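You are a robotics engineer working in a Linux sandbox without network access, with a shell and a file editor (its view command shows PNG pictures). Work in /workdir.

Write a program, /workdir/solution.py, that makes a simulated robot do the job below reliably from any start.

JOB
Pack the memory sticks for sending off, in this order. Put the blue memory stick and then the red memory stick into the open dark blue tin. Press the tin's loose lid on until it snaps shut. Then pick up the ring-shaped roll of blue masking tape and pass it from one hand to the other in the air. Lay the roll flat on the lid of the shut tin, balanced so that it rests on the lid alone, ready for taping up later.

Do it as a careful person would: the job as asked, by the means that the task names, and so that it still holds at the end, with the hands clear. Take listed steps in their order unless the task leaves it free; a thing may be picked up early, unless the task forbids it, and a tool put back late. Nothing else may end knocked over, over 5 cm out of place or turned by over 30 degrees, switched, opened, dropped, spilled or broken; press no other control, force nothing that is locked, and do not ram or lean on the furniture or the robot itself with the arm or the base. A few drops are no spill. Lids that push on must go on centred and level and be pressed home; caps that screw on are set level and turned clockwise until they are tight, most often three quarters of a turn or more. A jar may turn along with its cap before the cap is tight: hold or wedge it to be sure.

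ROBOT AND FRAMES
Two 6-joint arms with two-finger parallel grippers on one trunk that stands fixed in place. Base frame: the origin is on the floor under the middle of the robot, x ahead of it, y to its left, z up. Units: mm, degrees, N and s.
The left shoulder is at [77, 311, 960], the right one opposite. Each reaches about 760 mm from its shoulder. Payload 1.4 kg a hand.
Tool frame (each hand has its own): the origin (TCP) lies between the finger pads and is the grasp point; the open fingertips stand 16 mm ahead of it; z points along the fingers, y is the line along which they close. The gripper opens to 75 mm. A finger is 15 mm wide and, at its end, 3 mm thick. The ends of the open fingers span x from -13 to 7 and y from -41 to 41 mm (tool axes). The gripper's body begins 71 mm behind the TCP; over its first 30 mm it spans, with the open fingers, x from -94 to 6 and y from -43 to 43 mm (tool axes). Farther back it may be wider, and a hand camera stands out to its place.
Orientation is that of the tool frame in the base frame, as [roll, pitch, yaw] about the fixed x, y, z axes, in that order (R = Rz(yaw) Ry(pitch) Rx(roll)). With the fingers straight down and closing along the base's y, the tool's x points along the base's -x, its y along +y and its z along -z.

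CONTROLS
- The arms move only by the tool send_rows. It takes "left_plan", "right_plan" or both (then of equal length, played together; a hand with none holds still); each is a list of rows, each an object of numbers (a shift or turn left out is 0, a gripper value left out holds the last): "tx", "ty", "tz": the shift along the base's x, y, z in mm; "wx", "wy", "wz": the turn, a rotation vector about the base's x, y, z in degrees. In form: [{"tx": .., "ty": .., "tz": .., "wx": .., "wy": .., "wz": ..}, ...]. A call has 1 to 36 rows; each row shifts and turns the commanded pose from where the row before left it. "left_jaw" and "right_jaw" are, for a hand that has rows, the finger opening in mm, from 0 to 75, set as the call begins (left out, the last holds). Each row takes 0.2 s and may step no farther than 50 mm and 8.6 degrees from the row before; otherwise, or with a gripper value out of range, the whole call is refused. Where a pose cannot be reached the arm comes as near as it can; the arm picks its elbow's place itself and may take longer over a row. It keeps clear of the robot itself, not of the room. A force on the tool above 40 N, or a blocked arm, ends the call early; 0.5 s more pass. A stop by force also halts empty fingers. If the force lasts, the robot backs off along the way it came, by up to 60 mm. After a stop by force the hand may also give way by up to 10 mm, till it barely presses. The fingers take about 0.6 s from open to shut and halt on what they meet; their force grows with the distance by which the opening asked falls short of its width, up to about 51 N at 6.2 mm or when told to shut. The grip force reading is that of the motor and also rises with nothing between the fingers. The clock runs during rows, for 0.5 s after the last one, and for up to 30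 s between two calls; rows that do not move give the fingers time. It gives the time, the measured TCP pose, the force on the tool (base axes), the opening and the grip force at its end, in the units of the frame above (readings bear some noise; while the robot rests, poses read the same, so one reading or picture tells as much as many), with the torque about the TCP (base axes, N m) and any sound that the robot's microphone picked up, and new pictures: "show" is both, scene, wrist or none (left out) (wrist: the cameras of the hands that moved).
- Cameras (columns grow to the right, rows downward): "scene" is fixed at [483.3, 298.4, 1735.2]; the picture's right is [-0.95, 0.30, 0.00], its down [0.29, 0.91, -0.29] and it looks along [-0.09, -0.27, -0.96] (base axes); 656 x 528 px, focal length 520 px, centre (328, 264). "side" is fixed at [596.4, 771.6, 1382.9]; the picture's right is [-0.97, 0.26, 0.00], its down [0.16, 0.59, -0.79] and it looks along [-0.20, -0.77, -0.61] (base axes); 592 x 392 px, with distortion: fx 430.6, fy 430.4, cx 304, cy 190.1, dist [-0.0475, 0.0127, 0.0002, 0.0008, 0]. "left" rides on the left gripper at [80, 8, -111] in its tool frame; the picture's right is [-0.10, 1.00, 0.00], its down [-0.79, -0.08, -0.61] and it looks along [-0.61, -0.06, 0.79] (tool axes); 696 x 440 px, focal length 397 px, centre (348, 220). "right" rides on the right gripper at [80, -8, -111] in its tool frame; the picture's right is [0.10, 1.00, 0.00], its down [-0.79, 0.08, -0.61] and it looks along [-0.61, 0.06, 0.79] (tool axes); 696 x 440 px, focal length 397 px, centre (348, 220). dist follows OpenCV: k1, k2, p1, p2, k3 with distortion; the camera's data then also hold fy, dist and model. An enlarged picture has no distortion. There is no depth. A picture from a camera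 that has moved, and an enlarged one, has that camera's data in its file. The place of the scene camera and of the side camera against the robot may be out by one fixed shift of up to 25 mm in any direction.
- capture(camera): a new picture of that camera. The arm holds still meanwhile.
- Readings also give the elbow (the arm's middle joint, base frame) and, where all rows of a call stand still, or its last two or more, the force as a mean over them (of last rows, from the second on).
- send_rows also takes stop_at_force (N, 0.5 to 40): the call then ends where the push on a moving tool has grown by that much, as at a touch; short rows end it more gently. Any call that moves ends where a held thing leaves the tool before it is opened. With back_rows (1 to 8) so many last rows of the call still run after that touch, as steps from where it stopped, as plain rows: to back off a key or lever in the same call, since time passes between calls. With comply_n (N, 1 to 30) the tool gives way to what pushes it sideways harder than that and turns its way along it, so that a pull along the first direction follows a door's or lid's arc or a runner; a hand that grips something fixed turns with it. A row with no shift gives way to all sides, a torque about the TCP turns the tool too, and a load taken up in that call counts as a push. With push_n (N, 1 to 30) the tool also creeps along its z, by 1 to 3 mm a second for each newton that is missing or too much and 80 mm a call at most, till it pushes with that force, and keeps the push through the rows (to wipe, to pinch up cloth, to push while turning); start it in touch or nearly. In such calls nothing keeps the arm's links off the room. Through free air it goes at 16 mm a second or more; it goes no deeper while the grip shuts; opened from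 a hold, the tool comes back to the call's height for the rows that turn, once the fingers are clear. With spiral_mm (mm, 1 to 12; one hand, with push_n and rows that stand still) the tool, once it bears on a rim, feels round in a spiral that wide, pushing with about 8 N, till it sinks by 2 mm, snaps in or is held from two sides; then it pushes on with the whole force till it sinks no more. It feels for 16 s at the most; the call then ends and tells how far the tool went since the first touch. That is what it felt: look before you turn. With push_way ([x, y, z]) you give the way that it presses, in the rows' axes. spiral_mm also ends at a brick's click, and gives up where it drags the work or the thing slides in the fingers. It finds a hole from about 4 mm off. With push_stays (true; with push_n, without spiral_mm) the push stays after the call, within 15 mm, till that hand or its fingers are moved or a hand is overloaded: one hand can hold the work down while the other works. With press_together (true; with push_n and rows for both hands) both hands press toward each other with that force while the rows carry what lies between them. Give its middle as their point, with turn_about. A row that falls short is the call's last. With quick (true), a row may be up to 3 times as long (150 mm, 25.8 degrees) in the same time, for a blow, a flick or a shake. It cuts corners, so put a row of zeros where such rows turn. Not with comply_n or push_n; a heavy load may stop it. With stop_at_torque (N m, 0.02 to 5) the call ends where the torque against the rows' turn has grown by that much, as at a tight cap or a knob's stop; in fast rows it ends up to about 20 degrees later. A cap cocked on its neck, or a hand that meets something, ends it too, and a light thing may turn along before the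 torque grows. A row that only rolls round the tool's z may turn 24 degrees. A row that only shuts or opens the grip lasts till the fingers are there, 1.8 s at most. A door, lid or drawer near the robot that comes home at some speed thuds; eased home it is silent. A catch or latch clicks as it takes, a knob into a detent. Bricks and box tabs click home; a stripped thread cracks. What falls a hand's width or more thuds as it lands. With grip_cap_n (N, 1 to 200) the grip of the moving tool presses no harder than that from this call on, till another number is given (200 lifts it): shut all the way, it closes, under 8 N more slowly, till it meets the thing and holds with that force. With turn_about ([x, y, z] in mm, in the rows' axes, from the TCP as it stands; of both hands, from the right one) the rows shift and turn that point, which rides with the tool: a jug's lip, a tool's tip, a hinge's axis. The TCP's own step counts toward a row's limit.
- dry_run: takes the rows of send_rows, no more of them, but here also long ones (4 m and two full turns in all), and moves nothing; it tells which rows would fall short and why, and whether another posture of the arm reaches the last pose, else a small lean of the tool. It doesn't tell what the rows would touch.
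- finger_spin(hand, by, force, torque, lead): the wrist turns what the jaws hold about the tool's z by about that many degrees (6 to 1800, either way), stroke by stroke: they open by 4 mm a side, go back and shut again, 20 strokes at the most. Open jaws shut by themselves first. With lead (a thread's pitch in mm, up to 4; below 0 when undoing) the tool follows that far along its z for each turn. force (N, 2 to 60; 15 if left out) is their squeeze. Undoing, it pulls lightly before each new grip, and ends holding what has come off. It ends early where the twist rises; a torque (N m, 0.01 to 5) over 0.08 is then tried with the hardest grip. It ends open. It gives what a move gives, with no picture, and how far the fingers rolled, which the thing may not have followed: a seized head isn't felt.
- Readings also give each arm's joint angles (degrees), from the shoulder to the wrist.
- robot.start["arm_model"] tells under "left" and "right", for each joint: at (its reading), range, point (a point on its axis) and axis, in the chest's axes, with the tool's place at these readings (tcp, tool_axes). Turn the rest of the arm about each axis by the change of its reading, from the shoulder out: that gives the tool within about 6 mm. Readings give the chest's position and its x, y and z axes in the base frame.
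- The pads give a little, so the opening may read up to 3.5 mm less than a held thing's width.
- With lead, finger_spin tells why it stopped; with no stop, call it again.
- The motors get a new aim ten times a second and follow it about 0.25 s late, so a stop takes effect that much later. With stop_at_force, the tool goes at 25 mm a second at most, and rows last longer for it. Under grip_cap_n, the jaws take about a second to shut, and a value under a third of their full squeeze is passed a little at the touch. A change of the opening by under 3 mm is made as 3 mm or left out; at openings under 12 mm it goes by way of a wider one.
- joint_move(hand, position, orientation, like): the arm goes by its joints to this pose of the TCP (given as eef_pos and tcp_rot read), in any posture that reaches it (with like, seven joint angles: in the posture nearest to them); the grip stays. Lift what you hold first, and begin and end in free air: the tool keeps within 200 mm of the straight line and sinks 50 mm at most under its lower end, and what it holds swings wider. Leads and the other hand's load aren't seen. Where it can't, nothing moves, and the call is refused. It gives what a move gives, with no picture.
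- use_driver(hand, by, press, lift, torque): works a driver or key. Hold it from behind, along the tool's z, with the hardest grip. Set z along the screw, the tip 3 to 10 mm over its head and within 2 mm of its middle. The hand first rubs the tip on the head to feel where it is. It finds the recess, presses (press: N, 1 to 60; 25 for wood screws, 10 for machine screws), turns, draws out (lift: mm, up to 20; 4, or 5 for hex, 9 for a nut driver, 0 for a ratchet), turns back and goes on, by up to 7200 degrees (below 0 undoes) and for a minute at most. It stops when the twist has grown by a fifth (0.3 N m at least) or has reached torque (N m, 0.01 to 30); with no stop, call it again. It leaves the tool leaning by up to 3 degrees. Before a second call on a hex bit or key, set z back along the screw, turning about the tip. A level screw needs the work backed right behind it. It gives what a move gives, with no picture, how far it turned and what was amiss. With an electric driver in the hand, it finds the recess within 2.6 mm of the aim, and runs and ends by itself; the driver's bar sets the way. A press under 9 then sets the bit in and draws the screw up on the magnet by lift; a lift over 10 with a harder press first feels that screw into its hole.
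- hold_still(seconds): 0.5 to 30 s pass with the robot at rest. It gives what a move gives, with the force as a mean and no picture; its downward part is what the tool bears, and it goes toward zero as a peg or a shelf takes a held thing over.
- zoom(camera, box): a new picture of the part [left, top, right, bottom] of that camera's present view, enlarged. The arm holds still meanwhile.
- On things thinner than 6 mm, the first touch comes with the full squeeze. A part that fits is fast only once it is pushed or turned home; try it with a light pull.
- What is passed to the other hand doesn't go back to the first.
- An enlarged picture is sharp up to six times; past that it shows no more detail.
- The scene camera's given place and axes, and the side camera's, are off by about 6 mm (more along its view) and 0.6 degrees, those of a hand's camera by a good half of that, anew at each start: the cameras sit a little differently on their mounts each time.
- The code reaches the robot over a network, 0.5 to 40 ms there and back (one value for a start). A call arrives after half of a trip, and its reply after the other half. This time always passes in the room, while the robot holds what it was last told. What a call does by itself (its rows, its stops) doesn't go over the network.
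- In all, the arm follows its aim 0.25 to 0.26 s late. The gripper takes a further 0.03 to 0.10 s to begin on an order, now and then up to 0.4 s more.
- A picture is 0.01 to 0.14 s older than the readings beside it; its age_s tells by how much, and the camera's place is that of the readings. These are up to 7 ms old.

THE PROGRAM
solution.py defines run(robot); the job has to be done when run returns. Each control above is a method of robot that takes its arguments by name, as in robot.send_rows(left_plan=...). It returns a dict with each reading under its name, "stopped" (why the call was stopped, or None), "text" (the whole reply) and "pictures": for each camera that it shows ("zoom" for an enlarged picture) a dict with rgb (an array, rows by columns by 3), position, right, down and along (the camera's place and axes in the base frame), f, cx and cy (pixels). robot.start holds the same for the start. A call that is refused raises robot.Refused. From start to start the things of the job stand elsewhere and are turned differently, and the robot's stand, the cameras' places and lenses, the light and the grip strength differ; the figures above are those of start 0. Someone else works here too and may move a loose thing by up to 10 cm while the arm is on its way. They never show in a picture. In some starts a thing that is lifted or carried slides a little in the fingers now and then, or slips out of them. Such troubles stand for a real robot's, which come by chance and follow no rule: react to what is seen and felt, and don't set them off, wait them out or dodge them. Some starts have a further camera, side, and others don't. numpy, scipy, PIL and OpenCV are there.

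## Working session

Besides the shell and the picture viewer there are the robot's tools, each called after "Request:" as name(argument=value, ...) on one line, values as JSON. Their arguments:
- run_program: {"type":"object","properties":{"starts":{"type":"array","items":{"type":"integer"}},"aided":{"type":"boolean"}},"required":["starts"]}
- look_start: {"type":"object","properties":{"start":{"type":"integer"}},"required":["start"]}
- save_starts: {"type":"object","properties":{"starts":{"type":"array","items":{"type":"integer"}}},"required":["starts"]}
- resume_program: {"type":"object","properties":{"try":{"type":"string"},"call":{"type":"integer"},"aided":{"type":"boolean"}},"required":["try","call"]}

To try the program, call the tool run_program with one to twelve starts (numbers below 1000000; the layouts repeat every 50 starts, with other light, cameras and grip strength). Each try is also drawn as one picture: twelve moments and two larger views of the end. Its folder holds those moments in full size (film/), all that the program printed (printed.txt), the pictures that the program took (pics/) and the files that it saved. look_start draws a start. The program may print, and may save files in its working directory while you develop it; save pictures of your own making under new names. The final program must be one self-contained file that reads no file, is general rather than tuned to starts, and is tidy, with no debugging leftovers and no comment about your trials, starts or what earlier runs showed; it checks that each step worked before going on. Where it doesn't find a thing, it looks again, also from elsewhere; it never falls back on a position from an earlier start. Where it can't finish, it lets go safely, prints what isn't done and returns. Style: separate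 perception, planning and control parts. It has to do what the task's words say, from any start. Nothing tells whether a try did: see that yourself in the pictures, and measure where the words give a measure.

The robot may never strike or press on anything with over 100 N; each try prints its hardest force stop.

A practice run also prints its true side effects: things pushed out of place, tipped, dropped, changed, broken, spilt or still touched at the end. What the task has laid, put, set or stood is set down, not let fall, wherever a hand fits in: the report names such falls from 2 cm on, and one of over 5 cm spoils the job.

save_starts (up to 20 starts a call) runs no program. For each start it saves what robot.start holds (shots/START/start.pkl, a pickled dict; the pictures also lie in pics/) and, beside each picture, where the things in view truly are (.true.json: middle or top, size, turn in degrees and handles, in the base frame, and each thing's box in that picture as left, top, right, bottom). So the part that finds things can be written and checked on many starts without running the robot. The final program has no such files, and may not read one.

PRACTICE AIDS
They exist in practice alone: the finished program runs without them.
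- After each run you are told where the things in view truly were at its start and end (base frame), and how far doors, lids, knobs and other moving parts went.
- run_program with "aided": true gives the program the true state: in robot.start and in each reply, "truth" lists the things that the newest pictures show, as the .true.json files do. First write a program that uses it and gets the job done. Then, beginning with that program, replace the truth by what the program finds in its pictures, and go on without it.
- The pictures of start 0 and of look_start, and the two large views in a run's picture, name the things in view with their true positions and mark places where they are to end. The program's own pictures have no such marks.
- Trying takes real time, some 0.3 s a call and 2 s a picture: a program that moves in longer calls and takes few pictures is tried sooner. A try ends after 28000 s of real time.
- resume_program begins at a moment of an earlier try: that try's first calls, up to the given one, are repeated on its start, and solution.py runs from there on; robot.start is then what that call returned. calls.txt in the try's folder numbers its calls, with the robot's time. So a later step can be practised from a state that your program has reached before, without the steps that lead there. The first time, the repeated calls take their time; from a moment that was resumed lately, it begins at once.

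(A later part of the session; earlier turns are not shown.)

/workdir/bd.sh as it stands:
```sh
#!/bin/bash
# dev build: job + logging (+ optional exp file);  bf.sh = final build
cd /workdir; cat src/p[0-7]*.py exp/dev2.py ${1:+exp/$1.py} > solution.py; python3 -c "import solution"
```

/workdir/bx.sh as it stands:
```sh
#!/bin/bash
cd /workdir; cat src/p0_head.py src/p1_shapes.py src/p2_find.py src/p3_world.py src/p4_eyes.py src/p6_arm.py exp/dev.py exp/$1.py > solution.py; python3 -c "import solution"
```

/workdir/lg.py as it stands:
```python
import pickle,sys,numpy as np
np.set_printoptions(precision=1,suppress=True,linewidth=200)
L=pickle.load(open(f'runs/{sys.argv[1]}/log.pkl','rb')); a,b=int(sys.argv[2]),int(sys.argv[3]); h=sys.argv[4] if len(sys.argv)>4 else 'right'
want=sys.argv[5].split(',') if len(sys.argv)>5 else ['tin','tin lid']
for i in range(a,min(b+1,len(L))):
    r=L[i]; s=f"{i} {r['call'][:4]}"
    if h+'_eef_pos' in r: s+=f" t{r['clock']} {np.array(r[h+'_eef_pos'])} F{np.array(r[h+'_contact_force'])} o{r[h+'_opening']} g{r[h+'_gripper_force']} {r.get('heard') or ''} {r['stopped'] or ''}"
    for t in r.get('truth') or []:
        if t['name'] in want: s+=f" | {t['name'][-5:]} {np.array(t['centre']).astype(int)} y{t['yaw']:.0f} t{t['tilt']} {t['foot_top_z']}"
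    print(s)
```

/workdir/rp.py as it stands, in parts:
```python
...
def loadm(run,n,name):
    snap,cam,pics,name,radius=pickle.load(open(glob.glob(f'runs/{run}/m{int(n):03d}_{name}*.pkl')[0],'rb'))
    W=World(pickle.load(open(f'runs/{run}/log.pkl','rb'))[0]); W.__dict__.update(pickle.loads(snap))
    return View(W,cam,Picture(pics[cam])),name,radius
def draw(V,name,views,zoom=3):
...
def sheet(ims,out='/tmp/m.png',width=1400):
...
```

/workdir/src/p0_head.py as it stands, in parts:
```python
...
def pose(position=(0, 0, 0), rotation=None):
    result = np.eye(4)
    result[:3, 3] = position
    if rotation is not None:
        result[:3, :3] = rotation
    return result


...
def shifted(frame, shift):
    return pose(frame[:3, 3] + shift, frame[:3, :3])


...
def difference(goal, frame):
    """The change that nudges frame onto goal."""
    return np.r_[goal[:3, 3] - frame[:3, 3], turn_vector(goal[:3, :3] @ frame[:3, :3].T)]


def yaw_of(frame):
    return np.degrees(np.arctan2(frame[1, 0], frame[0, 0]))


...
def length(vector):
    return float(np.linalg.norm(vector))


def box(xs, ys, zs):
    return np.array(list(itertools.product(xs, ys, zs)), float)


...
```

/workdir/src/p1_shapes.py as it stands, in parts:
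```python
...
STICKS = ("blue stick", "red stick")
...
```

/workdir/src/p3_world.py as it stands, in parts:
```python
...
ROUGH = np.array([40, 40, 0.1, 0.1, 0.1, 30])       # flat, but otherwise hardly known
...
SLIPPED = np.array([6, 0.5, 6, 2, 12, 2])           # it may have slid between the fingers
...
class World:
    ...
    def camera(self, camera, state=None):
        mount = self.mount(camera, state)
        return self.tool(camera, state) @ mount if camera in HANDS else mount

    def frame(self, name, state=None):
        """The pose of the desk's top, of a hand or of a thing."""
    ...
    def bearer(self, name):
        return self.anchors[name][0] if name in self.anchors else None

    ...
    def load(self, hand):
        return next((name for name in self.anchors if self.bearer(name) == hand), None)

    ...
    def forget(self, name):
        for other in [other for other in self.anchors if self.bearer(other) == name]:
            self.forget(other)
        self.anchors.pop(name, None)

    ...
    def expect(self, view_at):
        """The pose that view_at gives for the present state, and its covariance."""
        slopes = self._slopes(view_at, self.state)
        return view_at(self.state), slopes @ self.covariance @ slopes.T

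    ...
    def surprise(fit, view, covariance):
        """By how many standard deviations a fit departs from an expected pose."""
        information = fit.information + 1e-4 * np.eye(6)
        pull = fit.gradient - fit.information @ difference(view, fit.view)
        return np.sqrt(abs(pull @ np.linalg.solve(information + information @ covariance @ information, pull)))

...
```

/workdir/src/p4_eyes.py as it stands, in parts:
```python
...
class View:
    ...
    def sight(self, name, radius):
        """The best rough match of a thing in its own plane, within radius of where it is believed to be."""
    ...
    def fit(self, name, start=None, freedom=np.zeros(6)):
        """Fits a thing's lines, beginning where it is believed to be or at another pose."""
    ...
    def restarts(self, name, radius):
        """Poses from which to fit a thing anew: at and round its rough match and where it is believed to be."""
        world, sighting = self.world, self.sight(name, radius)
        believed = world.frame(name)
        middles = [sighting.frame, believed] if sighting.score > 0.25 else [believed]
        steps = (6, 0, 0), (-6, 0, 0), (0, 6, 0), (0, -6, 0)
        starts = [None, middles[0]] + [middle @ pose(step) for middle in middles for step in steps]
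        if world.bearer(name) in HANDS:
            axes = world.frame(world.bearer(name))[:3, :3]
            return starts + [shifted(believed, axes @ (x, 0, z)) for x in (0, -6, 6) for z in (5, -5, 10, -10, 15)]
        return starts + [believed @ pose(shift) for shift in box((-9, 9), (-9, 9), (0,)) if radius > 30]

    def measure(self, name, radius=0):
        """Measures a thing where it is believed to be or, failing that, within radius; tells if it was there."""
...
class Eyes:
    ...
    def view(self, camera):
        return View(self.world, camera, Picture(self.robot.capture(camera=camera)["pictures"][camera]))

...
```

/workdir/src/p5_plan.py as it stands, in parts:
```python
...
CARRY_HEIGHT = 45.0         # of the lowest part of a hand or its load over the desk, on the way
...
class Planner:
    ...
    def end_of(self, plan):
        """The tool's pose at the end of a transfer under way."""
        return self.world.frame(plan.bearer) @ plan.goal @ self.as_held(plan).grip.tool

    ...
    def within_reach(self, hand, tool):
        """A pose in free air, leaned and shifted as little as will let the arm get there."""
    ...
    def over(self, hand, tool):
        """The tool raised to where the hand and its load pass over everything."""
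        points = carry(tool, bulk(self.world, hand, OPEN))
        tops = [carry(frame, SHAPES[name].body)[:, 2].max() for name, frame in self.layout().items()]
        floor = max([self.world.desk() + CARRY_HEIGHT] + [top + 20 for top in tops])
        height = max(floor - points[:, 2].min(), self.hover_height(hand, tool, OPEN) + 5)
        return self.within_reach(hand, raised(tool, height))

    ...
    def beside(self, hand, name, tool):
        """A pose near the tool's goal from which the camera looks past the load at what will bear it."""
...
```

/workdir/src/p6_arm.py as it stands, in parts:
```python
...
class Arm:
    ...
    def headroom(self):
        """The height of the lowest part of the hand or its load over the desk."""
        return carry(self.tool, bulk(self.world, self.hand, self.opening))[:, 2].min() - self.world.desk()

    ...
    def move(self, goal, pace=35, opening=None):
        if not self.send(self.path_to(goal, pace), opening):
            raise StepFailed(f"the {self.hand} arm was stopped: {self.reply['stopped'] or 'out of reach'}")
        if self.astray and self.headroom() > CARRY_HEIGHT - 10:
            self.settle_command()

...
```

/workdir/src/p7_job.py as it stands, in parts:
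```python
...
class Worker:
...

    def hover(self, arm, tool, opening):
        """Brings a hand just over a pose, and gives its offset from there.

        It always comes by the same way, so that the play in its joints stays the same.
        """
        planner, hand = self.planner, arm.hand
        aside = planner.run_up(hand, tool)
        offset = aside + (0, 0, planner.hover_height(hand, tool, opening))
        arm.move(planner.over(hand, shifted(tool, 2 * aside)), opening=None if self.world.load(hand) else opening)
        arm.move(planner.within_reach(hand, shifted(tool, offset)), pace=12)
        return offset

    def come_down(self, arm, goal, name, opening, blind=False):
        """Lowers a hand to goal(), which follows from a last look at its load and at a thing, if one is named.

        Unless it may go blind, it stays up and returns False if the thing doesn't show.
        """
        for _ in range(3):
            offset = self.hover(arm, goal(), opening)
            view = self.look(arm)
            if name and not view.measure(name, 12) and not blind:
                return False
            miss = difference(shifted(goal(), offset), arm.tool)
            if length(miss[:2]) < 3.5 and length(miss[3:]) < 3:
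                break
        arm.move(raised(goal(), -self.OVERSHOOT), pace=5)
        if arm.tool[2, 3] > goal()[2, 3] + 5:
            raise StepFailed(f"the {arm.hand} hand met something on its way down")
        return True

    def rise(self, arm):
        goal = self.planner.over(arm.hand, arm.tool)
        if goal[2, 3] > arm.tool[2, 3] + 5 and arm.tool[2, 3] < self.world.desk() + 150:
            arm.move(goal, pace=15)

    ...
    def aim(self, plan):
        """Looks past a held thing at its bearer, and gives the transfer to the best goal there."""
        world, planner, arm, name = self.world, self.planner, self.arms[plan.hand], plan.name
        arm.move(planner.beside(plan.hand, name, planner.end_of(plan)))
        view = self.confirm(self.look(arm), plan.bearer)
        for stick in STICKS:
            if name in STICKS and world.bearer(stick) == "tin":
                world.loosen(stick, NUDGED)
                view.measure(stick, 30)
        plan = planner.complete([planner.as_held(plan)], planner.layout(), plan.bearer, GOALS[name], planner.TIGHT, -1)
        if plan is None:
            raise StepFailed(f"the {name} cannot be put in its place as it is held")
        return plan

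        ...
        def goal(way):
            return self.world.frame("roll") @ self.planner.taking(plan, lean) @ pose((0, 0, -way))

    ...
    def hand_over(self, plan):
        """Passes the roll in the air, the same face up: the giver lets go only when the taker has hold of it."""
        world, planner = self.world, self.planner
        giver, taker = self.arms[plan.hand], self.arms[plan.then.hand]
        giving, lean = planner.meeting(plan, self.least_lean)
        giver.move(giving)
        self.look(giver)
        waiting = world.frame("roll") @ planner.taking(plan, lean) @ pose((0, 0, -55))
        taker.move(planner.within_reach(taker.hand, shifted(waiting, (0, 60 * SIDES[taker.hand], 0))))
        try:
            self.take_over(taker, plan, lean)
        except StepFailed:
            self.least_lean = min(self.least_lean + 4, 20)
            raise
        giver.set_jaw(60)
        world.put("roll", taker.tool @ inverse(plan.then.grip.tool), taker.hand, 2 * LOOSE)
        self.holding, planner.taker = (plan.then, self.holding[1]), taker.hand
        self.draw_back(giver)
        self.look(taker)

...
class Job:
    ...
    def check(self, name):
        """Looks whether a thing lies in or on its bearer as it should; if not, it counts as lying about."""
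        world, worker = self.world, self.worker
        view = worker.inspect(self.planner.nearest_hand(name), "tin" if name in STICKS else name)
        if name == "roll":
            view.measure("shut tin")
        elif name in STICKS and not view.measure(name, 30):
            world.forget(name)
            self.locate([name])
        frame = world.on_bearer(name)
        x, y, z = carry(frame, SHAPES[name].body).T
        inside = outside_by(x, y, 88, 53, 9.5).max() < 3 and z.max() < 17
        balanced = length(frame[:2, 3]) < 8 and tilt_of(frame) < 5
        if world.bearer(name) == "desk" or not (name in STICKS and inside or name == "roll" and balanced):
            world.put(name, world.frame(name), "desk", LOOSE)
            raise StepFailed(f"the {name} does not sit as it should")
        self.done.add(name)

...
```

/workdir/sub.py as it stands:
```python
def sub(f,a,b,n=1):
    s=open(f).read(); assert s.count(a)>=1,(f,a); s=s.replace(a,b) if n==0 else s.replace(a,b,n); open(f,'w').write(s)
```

View /tmp/m.png

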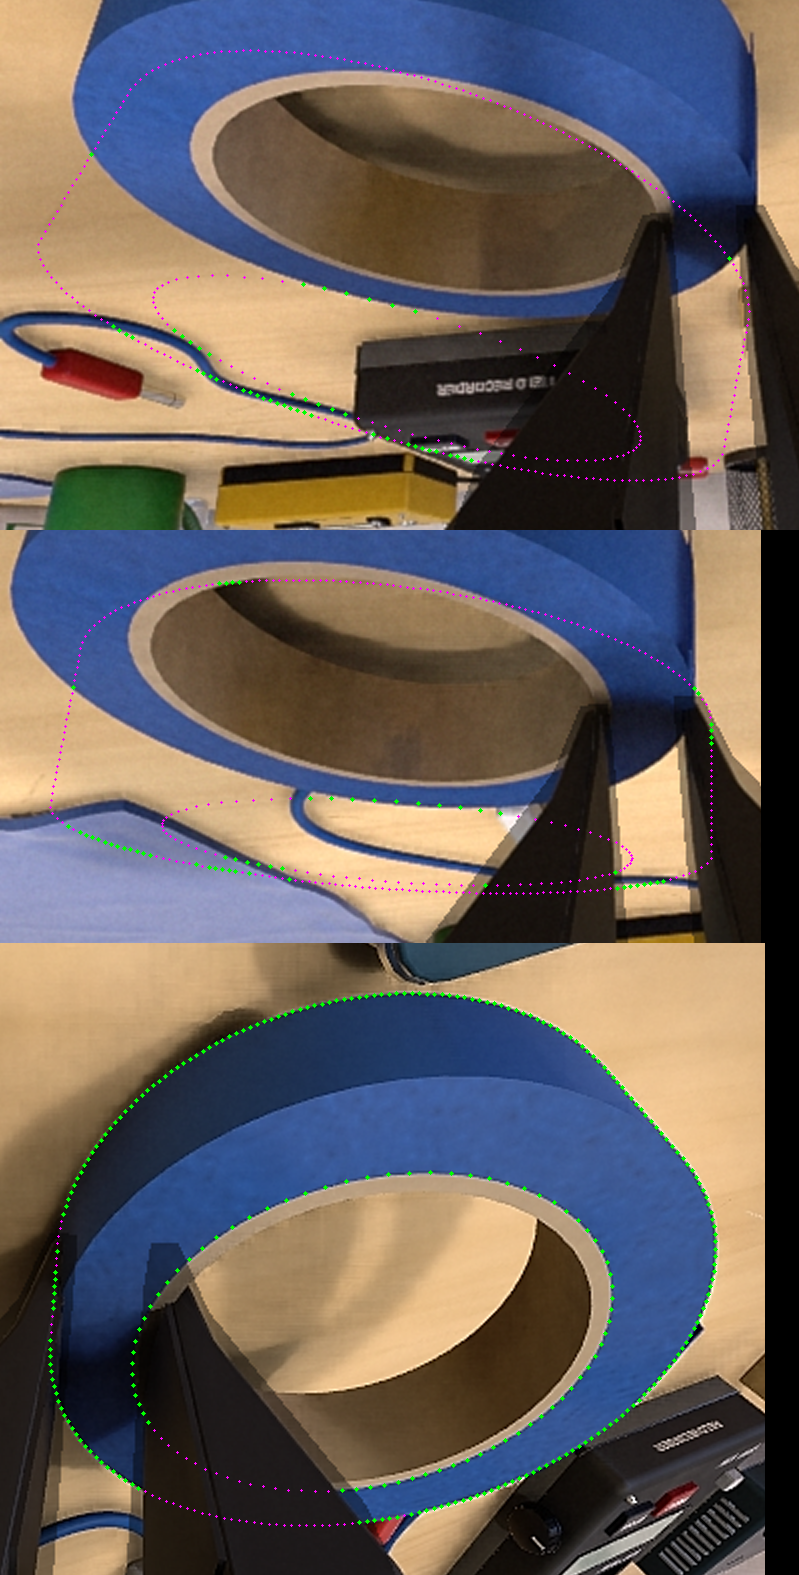

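```bash
cd /workdir; python3 lg.py 038_start4622 139 147 right "tin,masking tape"; python3 rp.py 038_start4622 142:roll 147:roll 147:shut; grep -hE "@(left|right) NO" runs/0[23]*/out.txt | awk '{print $3,$4}' | sort | uniq -c; grep -hE "@(left|right) ok" runs/0[23]*/out.txt | awk '{print $3}' | sort | uniq -c;  grep -E "@(left|right) NO" runs/03*/out.txt | cut -c1-70
```

```text
139 capt | tin [397   2 758] y-141 t0 [750.0, 767.0] |  tape [391 -10 793] y-160 t1 [779.0, 807.0]
140 send t246.3 [416.9 -47.4 813.3] F[ 4.2  3.3 -3. ] o17.7 g32.4   | tin [397   2 758] y-141 t0 [750.0, 767.0] |  tape [388 -12 803] y-159 t1 [789.0, 817.0]
141 send t248.2 [416.9 -42.6 801.7] F[-2.5 -2.3 -0.5] o16.3 g32.8   | tin [397   2 758] y-141 t0 [750.0, 767.0] |  tape [390  -9 791] y-156 t4 [773.0, 809.0]
142 capt | tin [397   2 758] y-141 t0 [750.0, 767.0] |  tape [390  -9 791] y-156 t4 [773.0, 809.0]
143 send t251.1 [423.5 -33.5 794.1] F[-3.3 -4.1  1.4] o16.1 g33.5   | tin [405  12 758] y-141 t0 [750.0, 767.0] |  tape [396   0 783] y-156 t0 [770.0, 795.0]
144 send t253.0 [423.9 -34.  794.6] F[ 0.2 -0.1 -0.3] o46.2 g0.1   | tin [405  12 758] y-141 t0 [750.0, 767.0] |  tape [396   0 783] y-156 t0 [770.0, 795.0]
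145 send t254.8 [423.4 -34.9 831. ] F[ 0.7 -0.5 -2.1] o46.2 g0.0   | tin [405  12 758] y-141 t0 [750.0, 767.0] |  tape [396   0 783] y-156 t0 [770.0, 795.0]
146 send t256.9 [368.2 -20.9 866.1] F[-4.3 -4.8 -0.9] o75.0 g0.1   | tin [405  12 758] y-141 t0 [750.0, 767.0] |  tape [396   0 783] y-156 t0 [770.0, 795.0]
147 capt | tin [405  12 758] y-141 t0 [750.0, 767.0] |  tape [396   0 783] y-156 t0 [770.0, 795.0]
142:roll roll plain 0.21 58 surprise 2.6 1.5 [ 0.  -0.   0.  -0.  -0.   0.1] sd [0.1 0.  0.1 0.1 0.9 0.3]
   sight 0.32 [ -3.4 -11.2   0.2   0.    0.    0. ] 0.22 64 surprise 82.4 12.6
   -> True [ 8.5 45.9 22.9] 166 28.5
147:roll roll plain 0.98 268 surprise 0.4 0.1 [-0.3 -1.2 -0.1 -0.3  0.2 -0.6] sd [3.6 4.1 3.7 3.1 3.1 3.1]
   sight 0.89 [-0.7 -2.6 -0.   0.   0.   0. ] 0.98 268 surprise 0.8 0.1
   -> True [ 0.5 -0.8 20. ] 14 0.2
147:shut shut tin plain 0.81 89 surprise 5.0 2.5 [-6.9 -1.9 -0.1 -0.8  0.6  0.3] sd [1.7 1.8 1.7 0.6 0.6 0.8]
   -> True [398.2  -4.2   0. ] 38 0.0
      1 blue stick@left
      1 blue stick@right
     21 lid@right NO
      2 roll@left NO
    359 blue
     35 lid@left
   1432 lid@right
    407 red
    575 roll@left
    489 roll@right
     42 tin@left
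     22 tin@right
runs/038_start4219/out.txt:    131 l roll@left NO sh0.8 0.11/30 0.06/1
runs/038_start4219/out.txt:    133 l roll@left NO sh0.8 0.13/34 0.14/3
runs/038_start75/out.txt:    49 r blue stick@right NO sh0.9 0.58/52 0.
```

View /tmp/m.png

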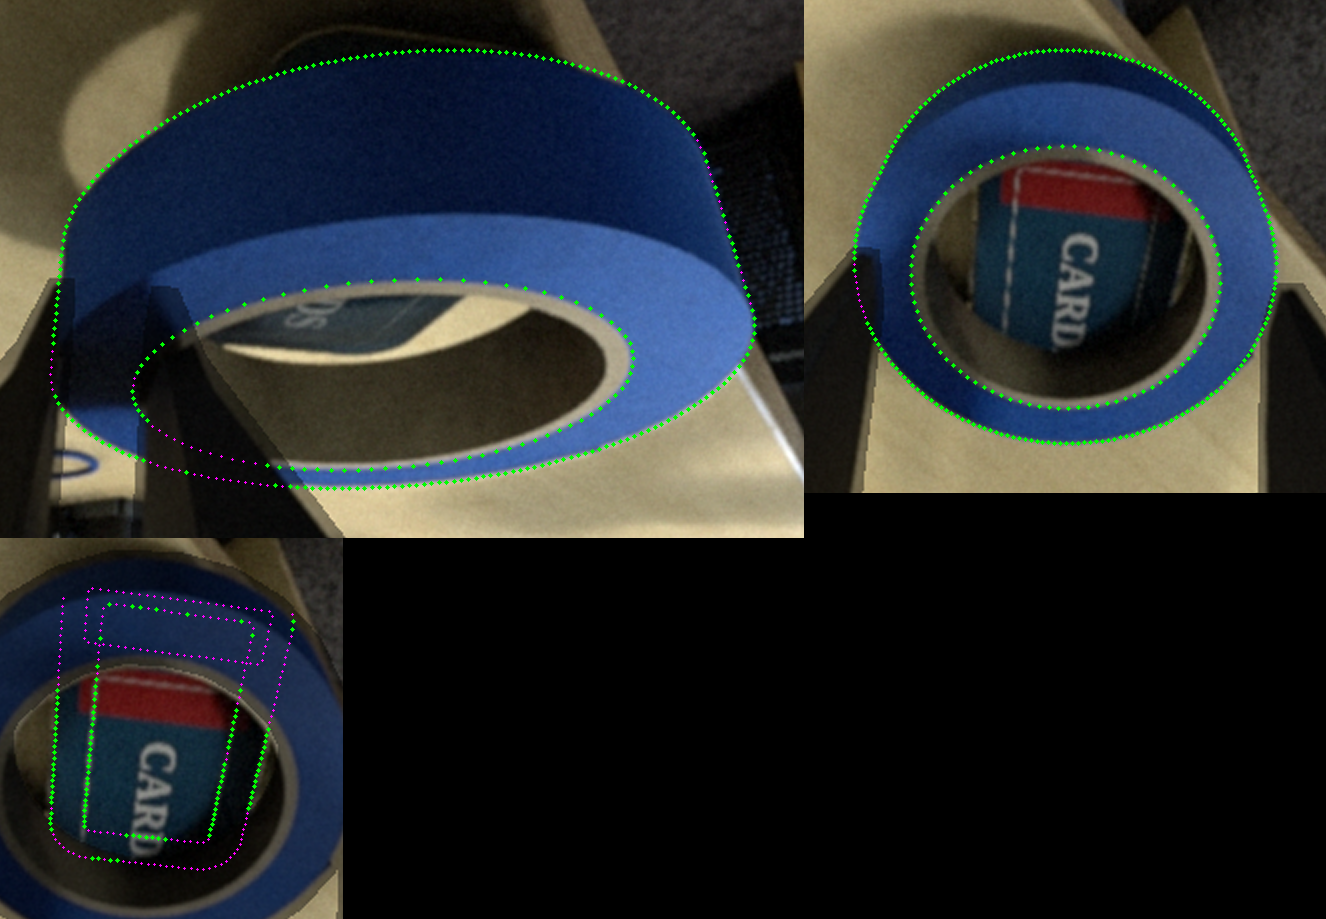

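```bash
cd /workdir; rm -rf src_bak9; cp -r src src_bak9; cat > /tmp/ed.py <<'E'
from sub import sub
sub('src/p4_eyes.py','''            axes = world.frame(world.bearer(name))[:3, :3]
            return starts + [shifted(believed, axes @ (x, 0, z)) for x in (0, -6, 6) for z in (5, -5, 10, -10, 15)]
''','''            axes = world.frame(world.bearer(name))[:3, :3]
            slides = [axes @ (x, 0, z) for x in (0, -6, 6) for z in (5, -5, 10, -10, 15)]
            return starts + [shifted(believed, slide) for slide in slides + [(0, 0, -14), (0, 0, -20)]]
''')
sub('src/p7_job.py','''    def hover(self, arm, tool, opening):
        """Brings a hand just over a pose, and gives its offset from there.
''','''    def travel(self, arm, goal, opening=None):
        """Moves a hand across the desk, lifting it first if it or its load hangs low."""
        if arm.headroom() < CARRY_HEIGHT - 8 and length(difference(goal, arm.tool)[:2]) > 50:
            self.rise(arm)
        arm.move(goal, opening=opening)

    def hover(self, arm, tool, opening):
        """Brings a hand just over a pose, and gives its offset from there.
''')
sub('src/p7_job.py','''        arm.move(planner.over(hand, shifted(tool, 2 * aside)), opening=None if self.world.load(hand) else opening)
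''','''        self.travel(arm, planner.over(hand, shifted(tool, 2 * aside)), None if self.world.load(hand) else opening)
''')
sub('src/p7_job.py','''            miss = difference(shifted(goal(), offset), arm.tool)
''','''            miss = difference(self.planner.within_reach(arm.hand, shifted(goal(), offset)), arm.tool)
''')
sub('src/p7_job.py','''        arm.move(planner.beside(plan.hand, name, planner.end_of(plan)))
''','''        self.travel(arm, planner.beside(plan.hand, name, planner.end_of(plan)))
''')
sub('src/p7_job.py','''        giver.move(giving)
''','''        self.travel(giver, giving)
''')
E
PYTHONPATH=. python3 /tmp/ed.py; python3 rp.py 038_start4219 131:roll 133:roll; grep -n "shut tin" -A12 src/p1_shapes.py | head -80
```

```text
131:roll roll plain 0.11 30 surprise 6.2 3.1 [ 0.9 -0.1  6.  14.4 -7.2 -0.3] sd [2. 2. 2. 3. 3. 3.]
   sight -0.18 [  4.6 -14.1  -0.1   0.    0.    0. ] 0.11 31 surprise 5.5 1.3
   -> True [ 25.6 -43.7  35.5] 174 32.5
133:roll roll plain 0.13 34 surprise 3.8 2.1 [ 4.   4.4 -1.   5.3  4.  -1.2] sd [2. 2. 2. 3. 3. 3.]
   sight -0.08 [ 11.  -10.   -0.4   0.    0.    0. ] 0.09 24 surprise 12.0 6.7
   -> False [  6.1 -47.   17.2] -180 34.6
69:    "shut tin": Shape((96, 61, 20), 13, rounded_solid(96, 61, 13, [(2.5, 0), (0, 17), (0, 19), (1, 20)]), "dark",
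70-                      (*lid_print(20), Line(*rounded_loop(95.6, 60.6, 13, 19.2), "border", facing=-0.03, spread=0.3)),
71-                      outline=False),
72-    "roll": make_roll(),
73-}
74-STICKS = ("blue stick", "red stick")
75-TIN_FLOOR = 4.0
76-TIN_MOUTH = rounded_loop(88, 53, 9.5, 16.5)[0]
77-
78-
79-def tool_pose(tip, heading, pitch, swing=0.0):
80-    """The tool with its fingertips at tip, pointing down and by pitch along the heading, away from its camera."""
81-    rotation = turn((0, 0, heading)) @ turn((swing, 0, 0)) @ turn((0, 180 - pitch, 0))
```

```bash
cd /workdir; cat > t49.py <<'E'
import sys; sys.argv=['x']; exec(open('rp.py').read().split("if __name__")[0])
V,name,radius=loadm('038_start4219',133,'roll'); W=V.world; b=W.frame(name); ims=[]
for h in (10,14,17,20,24,28):
    f=V.fit(name,shifted(b,(0,0,-h)),SLIPPED); print(h,round(f.support,2),f.count,difference(W.camera(V.camera)@f.view,b),W.surprise(f,*V.expect(name,SLIPPED)))
V,name,radius=loadm('038_start4622',147,'shut'); W=V.world; b=W.frame(name)
s=V.sight(name,35); print(s.score,difference(s.frame,b))
for st in V.restarts(name,35):
    f=V.fit(name,st,ROUGH); print(round(f.support,2),f.count,difference(W.camera(V.camera)@f.view,b),W.surprise(f,*V.expect(name,ROUGH)))
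E
python3 t49.py
```

```text
10 0.14 36 [-4.4  4.2 -2.7  9.4  8.4 -1. ] 3.5044617357431473
14 0.16 44 [ 2.4 -1.3 -2.5 11.1  9.5 -1.4] 3.325439913537268
17 0.08 24 [ -1.7   1.5 -16.   -2.9  -0.6   0.9] 2.8454284793550744
20 0.17 52 [ -5.9   2.4 -22.5   1.9   4.1   1.4] 3.925440649531824
24 0.98 244 [ -6.1   3.5 -26.1   4.7  -2.5   3.7] 4.852290232513984
28 0.98 244 [ -6.1   3.5 -26.1   4.7  -2.7   6.3] 5.120164495300437
-0.0024450719356536865 [ 26.7 -21.   -0.   -0.    0.  -22.3]
0.79 85 [-7.4 -2.6  0.7 -0.8 -0.5  0.3] 3.0196602029310986
0.73 83 [-3.   1.   0.6 -0.6 -0.3  0.3] 2.615073752140536
0.79 85 [-7.4 -2.6  0.7 -0.8 -0.5  0.3] 2.9495116810228375
0.79 84 [-7.3 -2.5  0.7 -0.6 -0.4  0.2] 2.5969046249446213
0.73 82 [-3.   1.   0.6 -0.6 -0.3  0.3] 2.6272540605043804
0.21 19 [ 1.1 -9.2  4.5  0.2 -0.2  1.2] 3.8263271376040158
0.16 16 [ 4.4 -9.1 -6.4 -0.9 -0.1 -3.4] 5.7344256356247705
0.11 11 [-9.   1.9 -1.1 -0.3 -0.1 -0.6] 1.8635695094099507
0.17 18 [14.   0.1 -1.8 -0.  -0.   0.7] 1.4877540870722405
0.1 9 [-14.4   1.    3.6   0.5   0.    7.1] 3.5805146597448374
```

```bash
cd /workdir; cat > t49.py <<'E'
import sys; sys.argv=['x']; exec(open('rp.py').read().split("if __name__")[0])
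V,name,radius=loadm('038_start4622',147,'shut'); W=V.world; b=W.frame(name); print(b[:3,3],yaw_of(b)); ims=[]
for x in (-18,-12,-6,0,6,12,18):
    f=V.fit(name,b@pose((x,0,0)),ROUGH); print(x,round(f.support,2),f.count,difference(W.camera(V.camera)@f.view,b),W.surprise(f,*V.expect(name,ROUGH)))
    ims.append(draw(V,name,[(f.view,(0,255,0))],2))
sheet(ims)
E
python3 t49.py; sed -n 20,72p src/p1_shapes.py
```

```text
[399.1  -5.3 747.3] 38.11704781330928
-18 0.49 76 [-15.6  -8.8   0.7  -0.2  -0.2   0. ] 1.2049358604386708
-12 0.69 82 [-11.3  -5.6   0.5  -0.4  -0.4   0.3] 1.854551992238699
-6 0.79 84 [-7.3 -2.5  0.7 -0.6 -0.4  0.2] 2.5969046249446213
0 0.73 83 [-3.   1.   0.6 -0.6 -0.3  0.3] 2.615073752140536
6 0.79 85 [-7.4 -2.6  0.7 -0.8 -0.5  0.3] 2.9495116810228375
12 0.87 135 [ 9.3 10.8  0.7 -0.5 -0.2  0.3] 1.2055986176615663
18 0.87 135 [ 9.3 10.8  0.7 -0.4 -0.2  0.3] 1.1526489042966361
    colour: str = ""        # inside a border, if not the thing's own


@dataclass
class Shape:
    """A thing, with its origin in the middle of its underside and x along its length."""
    size: tuple
    radius: float           # of its corners
    body: np.ndarray
    colour: str
    lines: tuple = ()
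    outline: bool = True    # whether the silhouette of body is a dependable line
    period: int = 360       # it looks the same when turned by this; 0 if round
    wall: float = 0.0       # thickness of its wall if it is hollow
    pieces: tuple = ()      # convex parts, if one can look through it


def make_stick(colour):
    """The coloured body lies toward +x; the metal plug takes the other 12 mm."""
    body = rounded_solid(43.5, 17.6, 1.7, [(1, 0), (0, 1), (0, 6.9), (1, 7.9)]) + (6, 0, 0)
    return Shape((56, 18, 8), 2, body, colour)


def make_roll():
    points, normals = rounded_loop(82.3, 82.3, 41.15, 24.9, 3)
    section = box((41, 56.5), (0,), (0, 25))
    pieces = [np.vstack([section @ turn((0, 0, angle + step)) for step in (0, 15)]) for angle in range(0, 360, 15)]
    return Shape((112, 112, 25), 56, rounded_solid(111.7, 111.7, 55.85, [(0, 0), (0, 24.8)], 3), "tape",
                 (Line(points, -normals, "border"),), period=0, wall=18, pieces=tuple(pieces))


def lid_print(z):
    """The white frame and the red band that are printed on the lid."""
    band, normals = rounded_loop(14.65, 48.0, 0.1, z)
    straight = np.abs(normals).max(1) == 1
    return (Line(*rounded_loop(72.85, 39.8, 2.5, z), "ridge", spread=0.03),
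            Line(band[straight] - (32.55, 0, 0), normals[straight], "border", spread=0.2, colour="reddish"))


SHAPES = {
    "blue stick": make_stick("blue"),
    "red stick": make_stick("red"),
    "tin": Shape((94, 59, 17), 12, rounded_solid(94, 59, 12, [(1.5, 0), (0, 2), (0, 17)]), "dark",
                 (Line(*rounded_loop(93.1, 58.0, 12, 16.2), "border", facing=-0.03),
                  Line(*rounded_loop(87.7, 52.6, 11, 15.8), "step", facing=0.35, spread=0.8),
                  Line(*rounded_loop(88.8, 53.7, 9.8, 1.85), "step", facing=0.35, spread=0.4)),
                 outline=False, period=180, wall=3),
    "lid": Shape((96, 61, 3), 13, rounded_solid(96, 61, 13, [(0, 0), (0, 2), (1, 3)]), "dark",
                 lid_print(3), outline=False),
    "shut tin": Shape((96, 61, 20), 13, rounded_solid(96, 61, 13, [(2.5, 0), (0, 17), (0, 19), (1, 20)]), "dark",
                      (*lid_print(20), Line(*rounded_loop(95.6, 60.6, 13, 19.2), "border", facing=-0.03, spread=0.3)),
                      outline=False),
    "roll": make_roll(),
```

View /tmp/m.png

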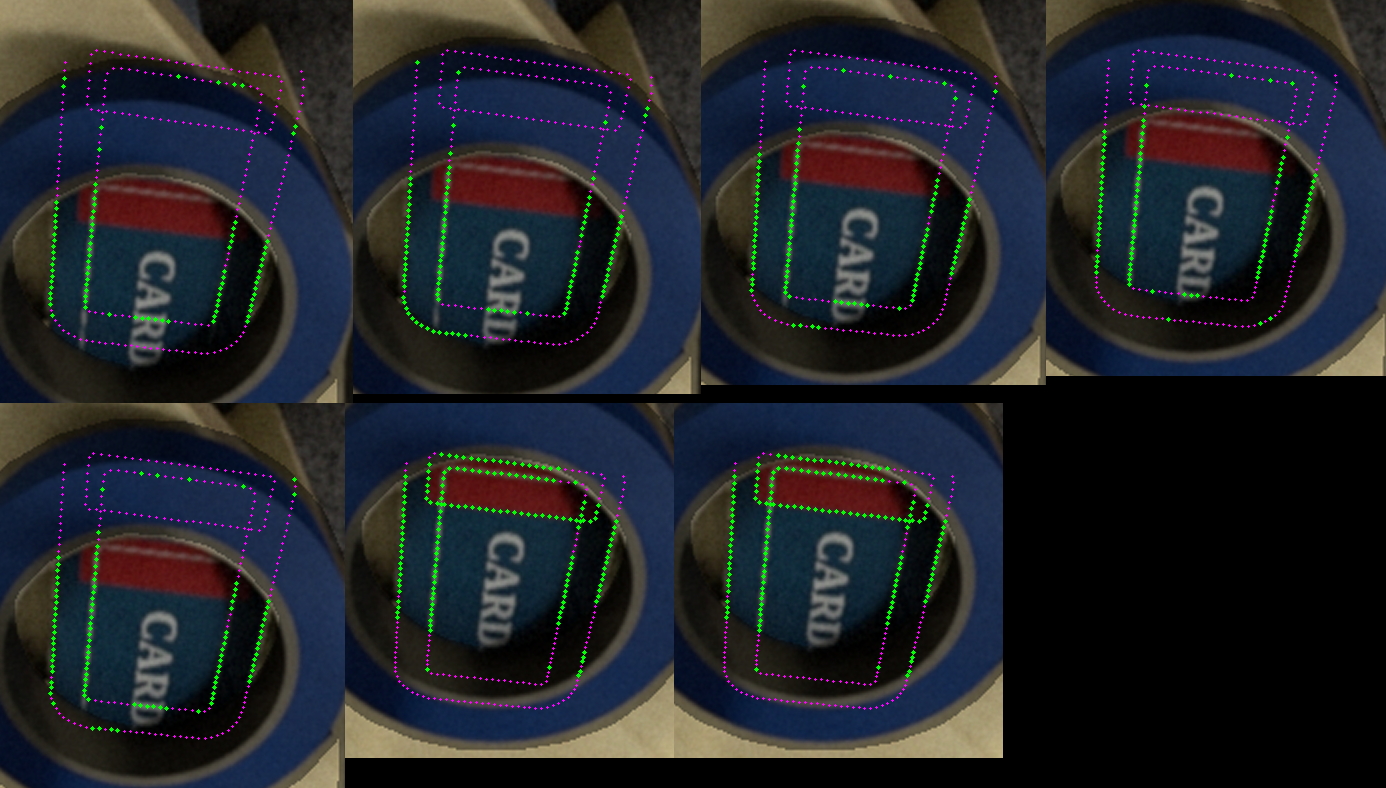

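```bash
cd /workdir; cat > /tmp/ed.py <<'E'
from sub import sub
sub('src/p4_eyes.py','''[(0, 0, -14), (0, 0, -20)]]''','''[(0, 0, -way) for way in (14, 20, 26)]]''')
sub('src/p4_eyes.py','''        return starts + [believed @ pose(shift) for shift in box((-9, 9), (-9, 9), (0,)) if radius > 30]
''','''        shifts = [*box((-9, 9), (-9, 9), (0,)), (-13, 0, 0), (13, 0, 0)]
        return starts + [believed @ pose(shift) for shift in shifts if radius > 30]
''')
E
PYTHONPATH=. python3 /tmp/ed.py; cat > t50.py <<'E'
import sys,os; sys.argv=['x']; exec(open('rp.py').read().split("if __name__")[0])
from multiprocessing import Pool
def one(f):
    run=f.split('/')[1]; n=int(f.split('/')[2][1:4])
    try:
        V,name,radius=loadm(run,n,'shut'); W=V.world
    except Exception as e: return None
    if W.bearer('roll')!='shut tin': return None
    L=pickle.load(open(f'runs/{run}/log.pkl','rb')); T={t['name']:t for t in L[n].get('truth') or []}
    true=np.subtract(T['masking tape']['centre'],T['tin lid']['centre'])[:2] if 'tin lid' in T and 'masking tape' in T else np.array([np.nan]*2)
    def off(W): return (W.frame('roll')-W.frame('shut tin'))[:2,3]
    ok0=V.measure('shut tin'); a=off(W)
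    V,name,radius=loadm(run,n,'shut'); W=V.world
    ok1=V.measure('shut tin',35); ok2=V.measure('roll',30); b=off(W)
    return run,n,true,ok0,a,ok1,ok2,b
with Pool(8) as p: R=[r for r in p.map(one,sorted(glob.glob('runs/0[23]*/m*_shut_tin.pkl'))) if r]
print(len(R))
for r in R:
    if not (r[3] and r[5] and r[6]) or length(r[4]-r[2])>2.5 or length(r[7]-r[2])>2.5 or length(r[7]-r[4])>1.5: print(*r)
print(np.nanmean([length(r[4]-r[2]) for r in R]),np.nanmean([length(r[7]-r[2]) for r in R]))
E
nproc; time python3 t50.py
```

```text
2
102
020_start62 135 [ 17. -28.] True [ 14.1 -26.3] True True [ 14.2 -26.3]
020_start62 228 [  1. -14.] True [ 0.9 -5.5] True True [  2.4 -14.8]
020_start68 214 [ 2. -5.] False [  3.  -14.8] True True [ 2.1 -5.4]
026_start165 152 [4. 7.] True [-1.6 -0.3] True True [5. 7.]
027_start10 118 [-29. -21.] False [-8.  -4.5] True True [-25.3 -20.7]
028_start3 149 [-1. -1.] True [3.  3.9] True True [-0.6 -0.4]
032_start3216 137 [-3. -2.] False [-1.3 -1.9] False True [-1.3 -1.9]
035_start1806 135 [-2.  0.] False [-1.8 -1.8] False True [-1.8 -1.8]
038_start4622 147 [ -9. -12.] True [7.6 1.3] True True [ -8.3 -11.3]
1.4049447961876773 0.6816167771230796
real	1m18.856s
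user	2m30.478s
sys	0m3.817s
```

```bash
cd /workdir; cat > /tmp/ed.py <<'E'
from sub import sub
sub('src/p7_job.py','''        if name == "roll":
            view.measure("shut tin")
        elif name in STICKS and not view.measure(name, 30):
            world.forget(name)
''','''        if name == "roll":
            view.measure("shut tin", 35)
        if not view.measure(name, 30):
            world.forget(name)
''')
E
PYTHONPATH=. python3 /tmp/ed.py; ./bd.sh e39; sed -n '/def check(self/,/self.done.add/p' src/p7_job.py
```

```text
    def check(self, name):
        """Looks whether a thing lies in or on its bearer as it should; if not, it counts as lying about."""
        world, worker = self.world, self.worker
        view = worker.inspect(self.planner.nearest_hand(name), "tin" if name in STICKS else name)
        if name == "roll":
            view.measure("shut tin", 35)
        if not view.measure(name, 30):
            world.forget(name)
            self.locate([name])
        frame = world.on_bearer(name)
        x, y, z = carry(frame, SHAPES[name].body).T
        inside = outside_by(x, y, 88, 53, 9.5).max() < 3 and z.max() < 17
        balanced = length(frame[:2, 3]) < 8 and tilt_of(frame) < 5
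        if world.bearer(name) == "desk" or not (name in STICKS and inside or name == "roll" and balanced):
            world.put(name, world.frame(name), "desk", LOOSE)
            raise StepFailed(f"the {name} does not sit as it should")
        self.done.add(name)
```

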